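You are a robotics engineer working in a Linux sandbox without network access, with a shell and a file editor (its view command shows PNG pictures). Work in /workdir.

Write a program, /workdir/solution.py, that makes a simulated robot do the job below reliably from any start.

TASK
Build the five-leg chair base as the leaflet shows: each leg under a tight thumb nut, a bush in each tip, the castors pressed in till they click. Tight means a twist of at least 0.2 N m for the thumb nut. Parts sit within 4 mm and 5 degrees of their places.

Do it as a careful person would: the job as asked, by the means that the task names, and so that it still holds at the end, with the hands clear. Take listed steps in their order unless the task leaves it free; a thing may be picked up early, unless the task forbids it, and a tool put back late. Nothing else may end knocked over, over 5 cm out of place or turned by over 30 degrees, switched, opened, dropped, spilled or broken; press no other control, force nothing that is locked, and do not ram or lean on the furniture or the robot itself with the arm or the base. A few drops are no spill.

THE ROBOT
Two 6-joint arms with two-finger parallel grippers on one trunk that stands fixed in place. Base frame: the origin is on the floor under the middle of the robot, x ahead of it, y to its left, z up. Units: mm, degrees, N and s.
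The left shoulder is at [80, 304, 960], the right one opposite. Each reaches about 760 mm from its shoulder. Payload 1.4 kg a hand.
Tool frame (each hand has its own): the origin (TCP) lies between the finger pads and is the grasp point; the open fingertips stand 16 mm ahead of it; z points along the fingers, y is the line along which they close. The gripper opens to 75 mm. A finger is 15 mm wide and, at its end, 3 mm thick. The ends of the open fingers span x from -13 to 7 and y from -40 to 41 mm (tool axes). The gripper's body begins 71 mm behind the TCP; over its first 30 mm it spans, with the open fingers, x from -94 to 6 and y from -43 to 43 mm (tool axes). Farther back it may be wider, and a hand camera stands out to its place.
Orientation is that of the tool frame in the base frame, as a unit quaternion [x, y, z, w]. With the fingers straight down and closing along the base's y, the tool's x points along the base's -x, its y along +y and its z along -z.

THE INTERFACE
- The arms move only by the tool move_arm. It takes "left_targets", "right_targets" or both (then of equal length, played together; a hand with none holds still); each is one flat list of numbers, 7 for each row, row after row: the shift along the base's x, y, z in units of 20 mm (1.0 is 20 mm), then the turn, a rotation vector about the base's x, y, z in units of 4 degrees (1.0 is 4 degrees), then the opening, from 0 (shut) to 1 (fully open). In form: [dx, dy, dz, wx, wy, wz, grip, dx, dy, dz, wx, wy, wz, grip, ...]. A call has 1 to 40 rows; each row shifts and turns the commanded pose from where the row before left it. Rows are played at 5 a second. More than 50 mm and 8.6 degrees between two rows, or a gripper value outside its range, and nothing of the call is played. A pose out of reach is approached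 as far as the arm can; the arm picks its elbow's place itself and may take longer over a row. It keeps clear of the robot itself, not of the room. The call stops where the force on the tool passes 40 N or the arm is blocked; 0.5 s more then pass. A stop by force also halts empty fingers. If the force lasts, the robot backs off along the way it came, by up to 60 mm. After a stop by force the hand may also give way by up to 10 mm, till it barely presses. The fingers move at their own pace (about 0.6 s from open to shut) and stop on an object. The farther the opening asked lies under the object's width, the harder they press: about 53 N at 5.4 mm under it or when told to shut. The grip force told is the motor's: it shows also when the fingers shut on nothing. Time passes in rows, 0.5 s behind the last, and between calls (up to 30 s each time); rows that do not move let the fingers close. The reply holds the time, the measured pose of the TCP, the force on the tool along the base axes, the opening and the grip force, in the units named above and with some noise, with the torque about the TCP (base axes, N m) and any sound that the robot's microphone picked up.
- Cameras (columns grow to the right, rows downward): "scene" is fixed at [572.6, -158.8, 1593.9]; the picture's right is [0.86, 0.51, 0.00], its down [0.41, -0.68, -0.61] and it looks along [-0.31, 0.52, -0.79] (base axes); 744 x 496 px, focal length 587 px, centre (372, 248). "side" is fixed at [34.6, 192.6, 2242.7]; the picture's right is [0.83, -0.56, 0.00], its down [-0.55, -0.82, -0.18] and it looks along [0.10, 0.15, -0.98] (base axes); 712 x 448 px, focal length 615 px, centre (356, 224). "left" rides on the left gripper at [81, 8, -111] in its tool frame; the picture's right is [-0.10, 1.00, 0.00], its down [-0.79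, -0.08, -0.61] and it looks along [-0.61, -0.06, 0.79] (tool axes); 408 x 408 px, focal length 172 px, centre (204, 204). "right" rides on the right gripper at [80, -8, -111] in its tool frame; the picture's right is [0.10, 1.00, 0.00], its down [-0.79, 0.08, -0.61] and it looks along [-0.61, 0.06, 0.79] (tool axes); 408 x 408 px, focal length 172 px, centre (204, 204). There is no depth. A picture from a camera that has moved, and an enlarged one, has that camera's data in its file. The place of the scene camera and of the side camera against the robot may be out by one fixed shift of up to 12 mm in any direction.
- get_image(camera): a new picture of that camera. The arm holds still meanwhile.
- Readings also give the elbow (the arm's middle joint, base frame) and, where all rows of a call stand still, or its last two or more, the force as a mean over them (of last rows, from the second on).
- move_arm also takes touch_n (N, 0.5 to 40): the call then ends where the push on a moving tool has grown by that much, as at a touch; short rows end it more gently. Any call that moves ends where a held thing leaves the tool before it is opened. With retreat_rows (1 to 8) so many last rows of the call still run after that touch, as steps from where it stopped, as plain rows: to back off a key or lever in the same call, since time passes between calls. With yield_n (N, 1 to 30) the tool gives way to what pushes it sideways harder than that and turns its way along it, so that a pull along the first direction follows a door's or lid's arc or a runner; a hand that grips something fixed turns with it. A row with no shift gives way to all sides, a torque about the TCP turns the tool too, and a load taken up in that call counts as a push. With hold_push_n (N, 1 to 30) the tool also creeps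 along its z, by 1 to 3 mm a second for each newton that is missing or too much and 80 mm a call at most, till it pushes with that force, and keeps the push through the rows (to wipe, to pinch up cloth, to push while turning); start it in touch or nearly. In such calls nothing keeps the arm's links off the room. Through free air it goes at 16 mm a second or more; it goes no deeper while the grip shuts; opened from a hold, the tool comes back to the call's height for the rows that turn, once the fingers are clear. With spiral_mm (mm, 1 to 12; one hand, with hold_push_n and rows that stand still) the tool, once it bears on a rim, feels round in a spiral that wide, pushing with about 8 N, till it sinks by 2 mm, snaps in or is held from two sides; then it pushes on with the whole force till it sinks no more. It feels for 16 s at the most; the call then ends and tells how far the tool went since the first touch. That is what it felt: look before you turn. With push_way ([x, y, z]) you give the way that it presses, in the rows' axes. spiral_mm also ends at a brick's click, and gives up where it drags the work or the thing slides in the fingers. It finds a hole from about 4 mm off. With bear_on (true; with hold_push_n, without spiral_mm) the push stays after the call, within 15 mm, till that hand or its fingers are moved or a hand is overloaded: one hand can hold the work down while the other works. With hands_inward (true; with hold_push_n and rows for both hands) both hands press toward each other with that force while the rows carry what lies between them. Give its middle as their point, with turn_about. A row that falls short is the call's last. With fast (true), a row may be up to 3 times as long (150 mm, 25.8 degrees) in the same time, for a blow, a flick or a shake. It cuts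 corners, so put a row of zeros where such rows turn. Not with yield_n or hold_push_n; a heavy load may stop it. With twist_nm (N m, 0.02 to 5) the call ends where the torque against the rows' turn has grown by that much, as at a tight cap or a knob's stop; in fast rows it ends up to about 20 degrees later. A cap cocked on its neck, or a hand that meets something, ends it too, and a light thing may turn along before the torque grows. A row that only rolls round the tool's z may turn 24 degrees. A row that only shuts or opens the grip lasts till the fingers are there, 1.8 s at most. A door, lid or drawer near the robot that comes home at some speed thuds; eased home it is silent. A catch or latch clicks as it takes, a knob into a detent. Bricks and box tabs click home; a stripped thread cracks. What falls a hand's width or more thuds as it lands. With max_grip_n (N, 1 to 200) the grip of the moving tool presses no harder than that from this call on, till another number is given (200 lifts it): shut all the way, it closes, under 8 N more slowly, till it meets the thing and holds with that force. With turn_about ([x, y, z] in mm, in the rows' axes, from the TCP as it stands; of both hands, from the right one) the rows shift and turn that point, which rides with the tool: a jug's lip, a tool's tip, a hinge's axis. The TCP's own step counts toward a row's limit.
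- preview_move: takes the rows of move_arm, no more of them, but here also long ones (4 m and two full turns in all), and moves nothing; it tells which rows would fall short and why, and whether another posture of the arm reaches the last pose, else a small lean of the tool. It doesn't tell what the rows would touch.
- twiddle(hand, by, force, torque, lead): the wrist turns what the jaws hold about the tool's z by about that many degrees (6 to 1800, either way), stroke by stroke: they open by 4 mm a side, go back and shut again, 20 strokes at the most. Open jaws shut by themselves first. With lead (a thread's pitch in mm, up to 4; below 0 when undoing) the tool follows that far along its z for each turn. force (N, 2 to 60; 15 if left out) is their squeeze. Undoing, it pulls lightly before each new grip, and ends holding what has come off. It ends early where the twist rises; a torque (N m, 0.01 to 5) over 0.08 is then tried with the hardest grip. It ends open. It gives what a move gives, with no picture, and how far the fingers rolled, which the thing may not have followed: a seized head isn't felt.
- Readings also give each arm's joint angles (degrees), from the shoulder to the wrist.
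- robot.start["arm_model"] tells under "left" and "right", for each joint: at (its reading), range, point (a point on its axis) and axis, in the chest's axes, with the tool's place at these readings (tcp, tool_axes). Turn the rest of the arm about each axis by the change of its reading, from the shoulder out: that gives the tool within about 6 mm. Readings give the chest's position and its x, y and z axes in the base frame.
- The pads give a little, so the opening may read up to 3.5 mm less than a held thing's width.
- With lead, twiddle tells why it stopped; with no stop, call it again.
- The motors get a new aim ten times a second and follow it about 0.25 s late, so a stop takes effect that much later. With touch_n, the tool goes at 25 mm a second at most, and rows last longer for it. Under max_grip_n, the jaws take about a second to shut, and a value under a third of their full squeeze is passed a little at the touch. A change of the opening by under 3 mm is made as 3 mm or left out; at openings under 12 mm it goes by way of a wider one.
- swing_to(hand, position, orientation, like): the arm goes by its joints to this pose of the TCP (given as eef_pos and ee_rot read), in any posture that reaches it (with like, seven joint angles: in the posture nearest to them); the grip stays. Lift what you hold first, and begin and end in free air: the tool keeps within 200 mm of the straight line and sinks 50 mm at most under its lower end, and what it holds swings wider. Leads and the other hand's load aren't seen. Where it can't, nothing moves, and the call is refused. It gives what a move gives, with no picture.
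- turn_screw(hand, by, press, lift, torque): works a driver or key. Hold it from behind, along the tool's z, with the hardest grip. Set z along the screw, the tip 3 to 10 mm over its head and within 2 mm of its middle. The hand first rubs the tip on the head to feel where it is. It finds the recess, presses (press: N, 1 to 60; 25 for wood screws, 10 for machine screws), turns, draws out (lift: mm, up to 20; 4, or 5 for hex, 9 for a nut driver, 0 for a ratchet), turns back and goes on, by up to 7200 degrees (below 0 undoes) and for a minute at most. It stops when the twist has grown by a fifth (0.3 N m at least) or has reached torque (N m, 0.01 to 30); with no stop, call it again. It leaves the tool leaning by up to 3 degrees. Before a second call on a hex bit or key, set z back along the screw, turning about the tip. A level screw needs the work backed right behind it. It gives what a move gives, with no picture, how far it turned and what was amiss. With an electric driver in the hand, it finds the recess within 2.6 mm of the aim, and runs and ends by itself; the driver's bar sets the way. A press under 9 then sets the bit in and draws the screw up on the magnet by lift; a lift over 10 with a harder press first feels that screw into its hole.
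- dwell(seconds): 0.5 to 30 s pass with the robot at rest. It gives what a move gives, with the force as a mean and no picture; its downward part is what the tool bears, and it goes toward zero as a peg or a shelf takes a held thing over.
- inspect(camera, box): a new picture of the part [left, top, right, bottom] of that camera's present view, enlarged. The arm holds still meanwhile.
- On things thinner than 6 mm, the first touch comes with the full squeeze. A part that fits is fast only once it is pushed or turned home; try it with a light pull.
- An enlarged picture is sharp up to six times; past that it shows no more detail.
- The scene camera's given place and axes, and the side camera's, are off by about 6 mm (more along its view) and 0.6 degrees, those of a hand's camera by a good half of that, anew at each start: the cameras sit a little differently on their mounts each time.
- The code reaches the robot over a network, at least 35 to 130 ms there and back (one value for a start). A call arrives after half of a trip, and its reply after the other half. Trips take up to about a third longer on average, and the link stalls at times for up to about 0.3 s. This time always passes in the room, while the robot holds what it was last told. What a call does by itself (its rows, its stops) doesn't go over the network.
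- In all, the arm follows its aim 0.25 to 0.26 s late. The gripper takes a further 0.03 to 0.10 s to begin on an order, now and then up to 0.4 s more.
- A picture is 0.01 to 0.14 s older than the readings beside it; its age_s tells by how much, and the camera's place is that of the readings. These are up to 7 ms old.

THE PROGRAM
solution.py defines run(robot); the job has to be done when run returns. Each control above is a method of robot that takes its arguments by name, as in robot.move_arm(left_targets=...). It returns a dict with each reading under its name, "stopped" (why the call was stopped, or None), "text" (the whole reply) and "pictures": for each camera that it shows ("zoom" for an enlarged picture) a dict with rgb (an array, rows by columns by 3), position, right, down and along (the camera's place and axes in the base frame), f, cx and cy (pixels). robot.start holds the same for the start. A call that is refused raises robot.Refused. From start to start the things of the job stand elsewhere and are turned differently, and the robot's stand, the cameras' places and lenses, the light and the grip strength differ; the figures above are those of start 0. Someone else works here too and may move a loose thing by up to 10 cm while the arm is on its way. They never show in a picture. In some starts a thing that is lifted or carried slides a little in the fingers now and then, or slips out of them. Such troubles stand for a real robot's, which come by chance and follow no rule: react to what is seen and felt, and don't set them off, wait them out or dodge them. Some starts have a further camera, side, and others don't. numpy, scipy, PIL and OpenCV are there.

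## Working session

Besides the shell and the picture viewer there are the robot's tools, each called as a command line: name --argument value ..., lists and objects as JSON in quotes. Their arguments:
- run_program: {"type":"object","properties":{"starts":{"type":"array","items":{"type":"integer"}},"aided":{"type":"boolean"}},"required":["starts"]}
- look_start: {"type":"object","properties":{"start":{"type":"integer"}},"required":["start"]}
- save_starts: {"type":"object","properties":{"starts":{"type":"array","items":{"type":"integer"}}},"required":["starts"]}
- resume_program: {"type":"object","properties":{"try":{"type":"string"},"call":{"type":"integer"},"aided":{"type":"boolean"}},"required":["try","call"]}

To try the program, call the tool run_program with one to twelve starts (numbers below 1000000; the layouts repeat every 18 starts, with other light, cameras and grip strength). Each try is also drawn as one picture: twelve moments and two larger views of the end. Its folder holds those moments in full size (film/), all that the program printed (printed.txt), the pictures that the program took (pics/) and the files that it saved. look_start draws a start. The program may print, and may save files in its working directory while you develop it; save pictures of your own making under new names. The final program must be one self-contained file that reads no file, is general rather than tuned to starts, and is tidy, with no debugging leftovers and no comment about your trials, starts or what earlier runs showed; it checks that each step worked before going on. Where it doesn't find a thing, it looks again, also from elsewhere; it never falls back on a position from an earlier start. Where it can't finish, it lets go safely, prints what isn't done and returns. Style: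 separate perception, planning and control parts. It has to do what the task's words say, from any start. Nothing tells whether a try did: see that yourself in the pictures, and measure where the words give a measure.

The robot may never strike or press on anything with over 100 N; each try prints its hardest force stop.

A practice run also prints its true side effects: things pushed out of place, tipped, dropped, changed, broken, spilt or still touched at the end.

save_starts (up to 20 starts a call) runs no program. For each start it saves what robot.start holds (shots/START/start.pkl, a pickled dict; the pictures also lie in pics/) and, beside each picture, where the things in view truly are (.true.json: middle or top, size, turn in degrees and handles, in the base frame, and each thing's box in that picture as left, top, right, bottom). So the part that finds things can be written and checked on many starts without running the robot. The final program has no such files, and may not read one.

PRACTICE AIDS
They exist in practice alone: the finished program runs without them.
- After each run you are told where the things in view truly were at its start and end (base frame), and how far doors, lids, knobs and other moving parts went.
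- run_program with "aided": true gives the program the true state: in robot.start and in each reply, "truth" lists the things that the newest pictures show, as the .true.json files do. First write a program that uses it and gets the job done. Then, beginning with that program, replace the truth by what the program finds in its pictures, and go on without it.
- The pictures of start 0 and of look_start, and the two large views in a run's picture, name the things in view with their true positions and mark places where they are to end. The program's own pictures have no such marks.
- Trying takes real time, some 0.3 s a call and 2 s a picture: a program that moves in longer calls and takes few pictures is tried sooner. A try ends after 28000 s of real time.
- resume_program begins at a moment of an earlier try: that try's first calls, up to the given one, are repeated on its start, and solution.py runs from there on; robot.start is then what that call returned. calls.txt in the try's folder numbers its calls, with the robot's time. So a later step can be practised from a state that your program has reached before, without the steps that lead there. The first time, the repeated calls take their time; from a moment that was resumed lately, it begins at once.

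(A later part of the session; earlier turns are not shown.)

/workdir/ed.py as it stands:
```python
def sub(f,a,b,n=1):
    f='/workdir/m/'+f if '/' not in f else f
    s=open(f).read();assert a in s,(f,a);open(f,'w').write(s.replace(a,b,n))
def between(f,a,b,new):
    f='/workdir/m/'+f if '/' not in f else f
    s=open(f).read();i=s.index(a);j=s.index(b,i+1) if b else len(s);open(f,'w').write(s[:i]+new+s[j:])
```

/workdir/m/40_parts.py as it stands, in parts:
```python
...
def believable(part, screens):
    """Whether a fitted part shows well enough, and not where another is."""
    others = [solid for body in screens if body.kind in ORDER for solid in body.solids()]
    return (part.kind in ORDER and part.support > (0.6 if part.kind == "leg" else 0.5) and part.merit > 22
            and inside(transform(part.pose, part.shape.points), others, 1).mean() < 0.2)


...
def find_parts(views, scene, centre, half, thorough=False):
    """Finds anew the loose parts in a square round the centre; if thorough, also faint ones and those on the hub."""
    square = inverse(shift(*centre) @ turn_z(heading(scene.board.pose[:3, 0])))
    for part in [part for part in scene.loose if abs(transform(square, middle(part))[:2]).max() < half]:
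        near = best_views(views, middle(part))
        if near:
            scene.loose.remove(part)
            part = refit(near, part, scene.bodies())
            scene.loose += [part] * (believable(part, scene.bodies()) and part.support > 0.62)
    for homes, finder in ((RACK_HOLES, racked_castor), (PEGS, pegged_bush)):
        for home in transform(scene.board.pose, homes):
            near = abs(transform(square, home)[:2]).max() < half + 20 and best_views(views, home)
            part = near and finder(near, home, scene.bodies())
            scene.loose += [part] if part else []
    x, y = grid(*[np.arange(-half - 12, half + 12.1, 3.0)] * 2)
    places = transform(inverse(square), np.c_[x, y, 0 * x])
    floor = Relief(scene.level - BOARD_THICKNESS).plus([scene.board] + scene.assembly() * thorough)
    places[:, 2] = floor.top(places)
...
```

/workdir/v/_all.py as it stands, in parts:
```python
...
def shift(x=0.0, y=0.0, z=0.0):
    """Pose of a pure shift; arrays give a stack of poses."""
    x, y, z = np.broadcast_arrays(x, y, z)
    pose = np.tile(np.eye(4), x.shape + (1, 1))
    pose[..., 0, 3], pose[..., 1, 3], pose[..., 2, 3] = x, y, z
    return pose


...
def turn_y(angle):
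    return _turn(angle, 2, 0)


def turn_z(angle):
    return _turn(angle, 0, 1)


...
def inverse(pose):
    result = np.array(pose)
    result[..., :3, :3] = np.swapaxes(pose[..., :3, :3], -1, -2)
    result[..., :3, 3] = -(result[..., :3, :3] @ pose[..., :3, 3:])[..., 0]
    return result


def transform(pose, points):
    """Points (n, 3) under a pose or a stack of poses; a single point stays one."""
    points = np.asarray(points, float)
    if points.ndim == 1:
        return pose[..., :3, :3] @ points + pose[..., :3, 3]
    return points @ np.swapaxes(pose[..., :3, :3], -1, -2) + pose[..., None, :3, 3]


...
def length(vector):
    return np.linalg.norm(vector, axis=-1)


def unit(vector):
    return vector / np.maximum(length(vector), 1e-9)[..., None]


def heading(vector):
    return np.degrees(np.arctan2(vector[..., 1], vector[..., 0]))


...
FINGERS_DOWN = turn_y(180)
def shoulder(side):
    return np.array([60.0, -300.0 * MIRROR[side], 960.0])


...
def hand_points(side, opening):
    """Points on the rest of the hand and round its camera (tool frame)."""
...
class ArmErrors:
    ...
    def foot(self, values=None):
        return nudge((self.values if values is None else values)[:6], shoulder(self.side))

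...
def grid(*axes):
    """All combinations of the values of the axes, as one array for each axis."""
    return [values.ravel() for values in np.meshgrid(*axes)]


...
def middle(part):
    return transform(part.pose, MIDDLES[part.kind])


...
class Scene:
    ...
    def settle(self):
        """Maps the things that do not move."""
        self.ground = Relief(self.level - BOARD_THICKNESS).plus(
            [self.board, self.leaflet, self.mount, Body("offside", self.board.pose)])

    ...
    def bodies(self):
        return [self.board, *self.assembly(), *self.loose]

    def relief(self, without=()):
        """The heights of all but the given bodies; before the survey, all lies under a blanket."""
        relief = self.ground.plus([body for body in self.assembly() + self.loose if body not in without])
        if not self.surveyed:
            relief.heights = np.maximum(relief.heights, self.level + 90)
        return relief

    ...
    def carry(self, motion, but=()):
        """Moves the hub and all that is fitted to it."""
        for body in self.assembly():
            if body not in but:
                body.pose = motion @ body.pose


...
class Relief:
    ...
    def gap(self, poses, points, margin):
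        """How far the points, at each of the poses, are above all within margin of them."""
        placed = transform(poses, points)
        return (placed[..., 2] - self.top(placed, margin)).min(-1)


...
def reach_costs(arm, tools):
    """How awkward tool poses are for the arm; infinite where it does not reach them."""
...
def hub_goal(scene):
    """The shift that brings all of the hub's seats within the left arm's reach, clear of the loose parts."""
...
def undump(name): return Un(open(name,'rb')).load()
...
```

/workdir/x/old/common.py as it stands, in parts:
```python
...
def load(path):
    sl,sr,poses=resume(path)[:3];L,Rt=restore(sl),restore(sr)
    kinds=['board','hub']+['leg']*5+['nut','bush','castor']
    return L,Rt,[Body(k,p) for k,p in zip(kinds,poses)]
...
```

```bash
cd /workdir && python - <<'E'
from ed import *
sub('40_parts.py','''            scene.loose += [part] * (believable(part, scene.bodies()) and part.support > 0.62)
''','''            if believable(part, scene.bodies()) and part.support > 0.62:
                scene.loose.append(part)
''')
E
cut -c1-250 v/pa.txt v/pb.txt
```

```text
== 18 hub [252.42 540.58 746.46] [35.56 44.46  0.  ]
  leg 7 moves;  nut 6 moves;  bush 5 moves;  castor [672. 379.] (0, 1) c24 l tilt24 J5-9 J6+103 el51 -> (array([306., 223.]), 51) l tilt1 J5+0 J6-88 el138
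  STUCK [('castor', array([370.,  83., 766.]))]
  fake castor
  castor 6 moves; 17s
== 19 hub [497.91 213.44 751.06] [-37.65   7.44  -0.  ]
  leg [597. 558.] (0, 1) c20 l tilt16 J5+4 J6-108 el41 -> (array([372., 516.]), 0) l tilt10 J5-1 J6+0 el66
  leg 6 moves;  nut 8 moves;  bush [711. -26.] (1, 1) c39 r tilt51 J5+4 J6+3 el38 -> (array([312.,  48.]), 78) r tilt52 J5-8 J6-3 el144
  bush 6 moves;  castor [ 768. -342.] (1, 0) c61 r tilt53 J5-20 J6-17 el43 -> (array([348., -48.]), 85) r tilt50 J5-46 J6-56 el136
  castor [348. -48.] (1, 0) c40 l tilt55 J5+46 J6+51 el111 -> (array([312., 108.]), 19) l tilt49 J5+39 J6-47 el92
  castor 10 moves; 28s
== 20 hub [494.88 194.2  747.79] [-38.44   9.35  -0.  ]
  leg [609. 520.] (0, 1) c15 l tilt22 J5-15 J6-104 el44 -> 2 l tilt10 J5-5 J6-22 el53
  leg 6 moves;  nut 7 moves;  bush [ 714. -130.] (0, 1) c44 r tilt53 J5+35 J6+45 el25 -> (array([309., 100.]), 0) r tilt50 J5-2 J6-3 el125
  bush 6 moves;  castor 10 moves; 22s
== 21 hub [502.24 187.9  739.9 ] [-46.75  11.85  -0.  ]
  leg 7 moves;  nut 7 moves;  STUCK [('bush', array([756., -83., 750.]))]
  fake bush
  bush 5 moves;  castor 9 moves; 22s
== 22 hub [495.64 208.52 753.57] [-36.35   7.63  -0.  ]
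  leg 7 moves;  STUCK [('nut', array([748., -24., 755.]))]
  fake nut
  nut 6 moves;  bush 5 moves;  STUCK [('castor', array([221., 148., 775.]))]
  fake castor
  castor 8 moves; 24s
== 23 hub [493.54 204.63 743.58] [-35.07   7.72  -0.  ]
  leg [608. 505.] (0, 1) c20 l tilt16 J5+8 J6-106 el42 -> (array([379., 507.]), 0) l tilt10 J5+2 J6+2 el61
  leg 7 moves;  nut [ 679. -117.] (0, 1) c30 r tilt51 J5+29 J6+19 el53 -> (array([308.,  99.]), 0) r tilt50 J5-2 J6-3 el127
  STUCK [('nut', array([740., -87., 745.]))]
  fake nut
  nut 7 moves;  bush [ 738. -190.] (0, 1) c31 r tilt50 J5-6 J6+9 el35 -> (array([344., -21.]), 0) r tilt50 J5-1 J6-2 el144
  bush 7 moves;  castor [ 412. -304.] (1, 0) c54 r tilt13 J5-8 J6+30 el86 -> (array([308., -33.]), 85) r tilt15 J5-15 J6+92 el113
  castor [308. -33.] (1, 0) c42 l tilt55 J5-8 J6-3 el140 -> (array([308.,  75.]), 19) l tilt49 J5+41 J6-44 el82
  castor 10 moves; 30s
== 24 hub [507.55 238.79 764.14] [-43.31   5.92  -0.  ]
  leg [603. 584.] (0, 1) c22 l tilt23 J5+12 J6-100 el38 -> (array([320., 467.]), 0) l tilt20 J5-8 J6+16 el82
  leg 7 moves;  STUCK [('nut', array([755., -46., 766.]))]
  fake nut
  nut 6 moves;  bush [ 667. -159.] (0, 1) c12 r tilt33 J5+13 J6+60 el46 -> 3 r tilt30 J5-5 J6-4 el47
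  bush 5 moves;  castor [ 309. -204.]  c44 r tilt30 J5-9 J6+14 el91 -> (array([323.,  84.]), 85) r tilt60 J5-5 J6-1 el137
  castor [726. -92.] (0, 1) c454 r tilt49 J5-8 J6-26 el42 -> 3 r tilt50 J5-20 J6-15 el89
  castor 8 moves; 24s
== 25 hub [512.88 247.78 732.5 ] [-47.56   5.48  -0.  ]
  leg 7 moves;  nut [ 655. -102.] (1, 2) c35 r tilt29 J5-8 J6-32 el23 -> (array([327.,  10.]), 0) r tilt30 J5+1 J6+4 el123
  nut 7 moves;  STUCK [('bush', array([756., -31., 742.]))]
  fake bush
  bush 5 moves;  castor [736. -96.] (0, 1) c38 r tilt52 J5-25 J6-47 el26 -> (array([327., 166.]), 51) r tilt49 J5-15 J6-13 el106
  castor 8 moves; 26s
== 26 hub [516.05 203.61 741.6 ] [-56.87  12.02  -0.  ]
  leg 5 moves;  nut [ 668. -126.] (0, 1) c26 r tilt30 J5+21 J6-113 el28 -> (array([330.,   2.]), 0) r tilt30 J5+21 J6-53 el70
  nut 8 moves;  STUCK [('bush', array([ 739., -144.,  745.]))]
  fake bush
  bush 7 moves;  castor [ 478. -137.] (0, 1) c29 l tilt41 J5-29 J6-53 el49 -> (array([343., 554.]), 51) l tilt0 J5+1 J6+54 el98
  castor 9 moves; 22s
== 27 hub [492.1  203.25 747.88] [-33.96   7.6   -0.  ]
  leg 7 moves;  nut 7 moves;  bush 5 moves;  castor [ 679. -194.] (1, 1) c59 r tilt38 J5-18 J6+20 el45 -> (array([307., -36.]), 19) r tilt35 J5-24 J6+3 el134
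  castor 10 moves; 24s
== 28 hub [480.4  242.33 753.23] [-16.19   2.22  -0.  ]
  leg 7 moves;  nut 7 moves;  STUCK [('bush', array([ 736., -100.,  763.]))]
  fake bush
  bush 5 moves;  castor 8 moves; 23s
== 29 hub [502.07 215.06 737.77] [-41.4    7.95  -0.  ]
  leg 7 moves;  STUCK [('nut', array([745., -61., 739.]))]
  fake nut
  nut 7 moves;  bush [ 725. -136.] (0, 1) c30 r tilt41 J5-14 J6-28 el29 -> (array([353., -22.]), 0) r tilt40 J5-2 J6+3 el140
  bush 7 moves;  castor [ 589. -267.] (1, 0) c56 r tilt53 J5+11 J6+13 el118 -> (array([341., -34.]), 85) r tilt25 J5+6 J6+18 el127
  castor [341. -34.] (1, 0) c40 l tilt55 J5+55 J6+102 el78 -> (array([316., 577.]), 19) l tilt49 J5-48 J6+96 el125
  castor 12 moves; 31s
== 30 hub [496.47 213.04 741.14] [-36.33   7.24  -0.  ]
  leg 7 moves;  fake nut
  nut 6 moves;  bush [676. -77.] (0, 1) c20 r tilt50 J5+40 J6+58 el31 -> 3 r tilt50 J5-3 J6-4 el47
  bush 5 moves;  castor [ 351. -288.] (1, 0) c50 r tilt2 J5-1 J6+19 el123 -> (array([314., -27.]), 85) r tilt5 J5-5 J6-70 el106
  castor [314. -27.] (1, 0) c37 l tilt55 J5-8 J6-6 el144 -> (array([414., 514.]), 19) l tilt49 J5-45 J6+58 el76
  castor [ 693. -127.] (1, 0) c62 r tilt54 J5+24 J6+25 el73 -> (array([314., -27.]), 90) r tilt20 J5+18 J6-68 el97
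  castor [314. -27.]  c443 l tilt40 J5+37 J6+113 el78 -> 4 l tilt50 J5-48 J6+111 el76
  castor 9 moves; 25s
== 31 hub [499.86 193.52 751.41] [-43.31  10.48  -0.  ]
  leg [595. 539.] (0, 1) c22 l tilt23 J5+15 J6-113 el45 -> (array([347., 446.]), 0) l tilt20 J5-9 J6+20 el73
  leg 7 moves;  STUCK [('nut', array([739., -36., 753.]))]
  fake nut
  nut 7 moves;  bush [ 721. -103.] (1, 1) c42 r tilt51 J5+14 J6+12 el27 -> (array([316.,   2.]), 78) r tilt52 J5-26 J6-24 el141
  bush 6 moves;  castor [ 313. -324.] (1, 0) c52 r tilt1 J5-2 J6+82 el139 -> (array([365., -58.]), 85) r tilt0 J5-1 J6+104 el104
  castor [365. -58.] (1, 0) c39 l tilt55 J5+51 J6+62 el96 -> (array([315., 110.]), 19) l tilt49 J5+41 J6-56 el97
  castor [ 749. -358.] (1, 0) c59 r tilt53 J5-7 J6-12 el57 -> (array([316.,   2.]), 85) r tilt50 J5+6 J6+3 el146
  castor [316.   2.] (1, 0) c42 l tilt55 J5-0 J6-3 el148 -> (array([315., 110.]), 19) l tilt49 J5+41 J6-56 el97
  castor 11 moves; 35s
== 32 hub [502.77 218.49 750.59] [-41.51   7.64  -0.  ]
  leg 7 moves;  nut 7 moves;  STUCK [('bush', array([750., -43., 760.]))]
  fake bush
  fake bush
  bush 4 moves;  castor [ 725. -204.] (0, 1) c33 r tilt51 J5-29 J6-45 el46 -> (array([317., 125.]), 51) r tilt51 J5-1 J6-0 el123
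  castor 9 moves; 24s
== 33 hub [509.71 200.07 753.67] [-58.02 -18.26  -0.  ]
  leg [611. 544.] (0, 1) c21 l tilt23 J5+16 J6-110 el43 -> (array([338., 444.]), 0) l tilt20 J5-5 J6+13 el80
  leg 7 moves;  STUCK [('nut', array([ 764., -130.,  755.]))]
  fake nut
  nut 7 moves;  bush 6 moves;  castor [ 400. -387.] (1, 0) c50 r tilt19 J5+18 J6+52 el120 -> (array([347., 108.]), 85) r tilt15 J5+5 J6+13 el71
  castor [347. 108.] (1, 0) c38 l tilt55 J5+54 J6+101 el110 -> (array([338., 564.]), 19) l tilt49 J5+44 J6-56 el78
  castor [ 730. -163.] (1, 2) c41 r tilt45 J5-2 J6-21 el40 -> (array([323.,  72.]), 51) r tilt59 J5-3 J6-0 el140
  castor 10 moves; 29s
== 34 hub [563.82 149.   747.3 ] [-113.     33.87   -0.  ]
  leg [663. 494.] (0, 1) c25 l tilt20 J5-1 J6-98 el36 -> (array([450., 439.]), 0) l tilt0 J5+3 J6-1 el58
  leg 7 moves;  nut 8 moves;  bush 7 moves;  castor [ 498. -361.] (1, 0) c49 r tilt6 J5+1 J6+28 el84 -> (array([ 414., -113.]), 85) r tilt5 J5+2 J6+25 el94
  castor [ 414. -113.] (1, 0) c37 l tilt55 J5+49 J6+49 el88 -> (array([438., 463.]), 19) l tilt49 J5-44 J6+72 el85
  castor [ 783. -272.] (1, 1) c61 r tilt60 J5-21 J6-31 el37 -> (array([ 414., -113.]), 85) r tilt20 J5-20 J6+100 el116
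  castor [ 414. -113.] (1, 0) c38 l tilt55 J5+49 J6+49 el88 -> (array([438., 463.]), 19) l tilt49 J5-44 J6+72 el85
  castor 11 moves; 30s
== 35 hub [400.67 264.16 748.58] [ 20.98 -15.24   0.  ]
  leg 6 moves;  nut 7 moves;  bush [717. -14.] (0, 1) c24 r tilt51 J5+6 J6+28 el29 -> (array([326.,  94.]), 0) r tilt50 J5-3 J6-4 el126
  bush 6 moves;  castor 7 moves; 20s
```

```bash
cd /workdir && cat > t11.py <<'E'
from dev import *
for s,x,y in[(21,756,-83),(22,748,-24),(23,740,-87),(24,755,-46),(25,756,-31),(26,739,-144),(28,736,-100),(29,745,-61),(31,739,-36),(32,750,-43),(33,764,-130)]:
    W=undump(f'v/world{s}.pkl');S=W.scene;S.settle();m=hub_goal(S);S.carry(shift(*m))
    p=min(S.loose,key=lambda p:length(middle(p)[:2]-[x,y]));a=W.arms['right'];c=middle(p);top=transform(p.pose,p.shape.points)[:,2].max()
    rel=S.relief(without=S.loose);foot=transform(a.errors.foot(),shoulder('right'));away=unit((c-foot)*[1,1,0])
    tilt,roll,bey=grid(np.arange(35,75,1.),np.arange(-110,111,5.),np.arange(-6,25,1.))
    R_=turn_z(heading(away))@turn_y(-tilt)@turn_z(roll)@FINGERS_DOWN
    cs=transform(R_,list(itertools.product((-8,5.6),(-3,3),[16])));low=cs[np.arange(len(cs)),cs[...,2].argmin(1)]
    T=shift(*(np.r_[c[:2],top]+bey[:,None]*away-low).T)@R_
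    ok=np.isfinite(reach_costs(a,T));g=rel.gap(T,hand_points('right',0),4);out=''
    for need in(8,3,-3):
        k=np.argmax(np.where(ok&(g>need),bey+g/100,-99));out+=' | gap>%d beyond %d tilt %d roll %d'%(need,bey[k],tilt[k],roll[k])
    print(s,p.kind,'r%.0f'%length((c-foot)[:2]),'board xy',transform(inverse(S.board.pose),p.position).round(),out)
E
OMP_NUM_THREADS=1 python t11.py; grep -o '"range[^]]*]' /dev/null; python - <<'E'
import pickle
s=pickle.load(open('/workdir/shots/0/start.pkl','rb'));m=s['arm_model']['right']
print([j['range'] for j in m['joints']] if 'joints' in m else m)
E
```

```text
21 bush r733 board xy [ 266. -271.   -9.]  | gap>8 beyond 22 tilt 64 roll -95 | gap>3 beyond 24 tilt 65 roll -95 | gap>-3 beyond 24 tilt 65 roll -95
22 nut r749 board xy [ 265. -233.   -9.]  | gap>8 beyond 0 tilt 61 roll -90 | gap>3 beyond 4 tilt 64 roll -90 | gap>-3 beyond 8 tilt 72 roll 55
23 nut r717 board xy [ 259. -292.   -9.]  | gap>8 beyond 24 tilt 57 roll -90 | gap>3 beyond 24 tilt 57 roll -90 | gap>-3 beyond 24 tilt 57 roll -90
24 nut r741 board xy [ 258. -287.   -9.]  | gap>8 beyond 8 tilt 61 roll -90 | gap>3 beyond 12 tilt 64 roll -90 | gap>-3 beyond 16 tilt 68 roll -90
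25 bush r742 board xy [ 256. -278.   -9.]  | gap>8 beyond 13 tilt 65 roll -90 | gap>3 beyond 16 tilt 68 roll -90 | gap>-3 beyond 19 tilt 74 roll 60
26 bush r692 board xy [ 218. -351.   -1.]  | gap>8 beyond 24 tilt 54 roll 45 | gap>3 beyond 24 tilt 54 roll 45 | gap>-3 beyond 24 tilt 54 roll 45
28 bush r736 board xy [ 269. -342.   -9.]  | gap>8 beyond 20 tilt 64 roll -95 | gap>3 beyond 23 tilt 67 roll -95 | gap>-3 beyond 24 tilt 73 roll 55
29 nut r701 board xy [ 256. -277.   -9.]  | gap>8 beyond 24 tilt 50 roll -90 | gap>3 beyond 24 tilt 50 roll -90 | gap>-3 beyond 24 tilt 50 roll -90
31 nut r735 board xy [ 250. -232.   -9.]  | gap>8 beyond 15 tilt 61 roll -90 | gap>3 beyond 18 tilt 68 roll 55 | gap>-3 beyond 23 tilt 72 roll 55
32 bush r723 board xy [ 260. -261.   -9.]  | gap>8 beyond 24 tilt 59 roll -95 | gap>3 beyond 24 tilt 59 roll -95 | gap>-3 beyond 24 tilt 59 roll -95
33 nut r713 board xy [ 269. -329.   -9.]  | gap>8 beyond 24 tilt 59 roll -65 | gap>3 beyond 24 tilt 59 roll -65 | gap>-3 beyond 24 tilt 59 roll -65
{'at': [52.9, 34.22, 0.0, 61.12, 84.39, 90.05, 51.95], 'range': [[-148.0, 173.0], [-88.0, 118.0], [0.0, 0.0], [2.0, 175.0], [-88.0, 88.0], [2.0, 178.0], [-118.0, 118.0]], 'point': [[60.0, -300.0, -40.9], [72.0, -284.0, 0.0], [72.0, -284.0, 0.0], [161.6, -165.6, 218.3], [312.1, 33.4, 255.2], [336.2, 65.1, 181.4], [312.5, 33.8, 146.0]], 'axis': [[0.0, 0.0, 1.0], [-0.7975, 0.6033, 0.0], [0.0, 0.0, 0.0], [-0.7975, 0.6033, 0.0], [-0.7975, 0.6033, 0.0], [-0.6033, -0.7975, -0.0048], [0.0035, 0.0033, -1.0]], 'slides': [False, False, False, False, False, False, False], 'tcp': [269.0, 33.5, 14.8], 'tool_axes': [[-0.9999, -0.0165, -0.0036], [-0.0166, 0.9999, 0.0033], [0.0035, 0.0033, -1.0]]}
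```

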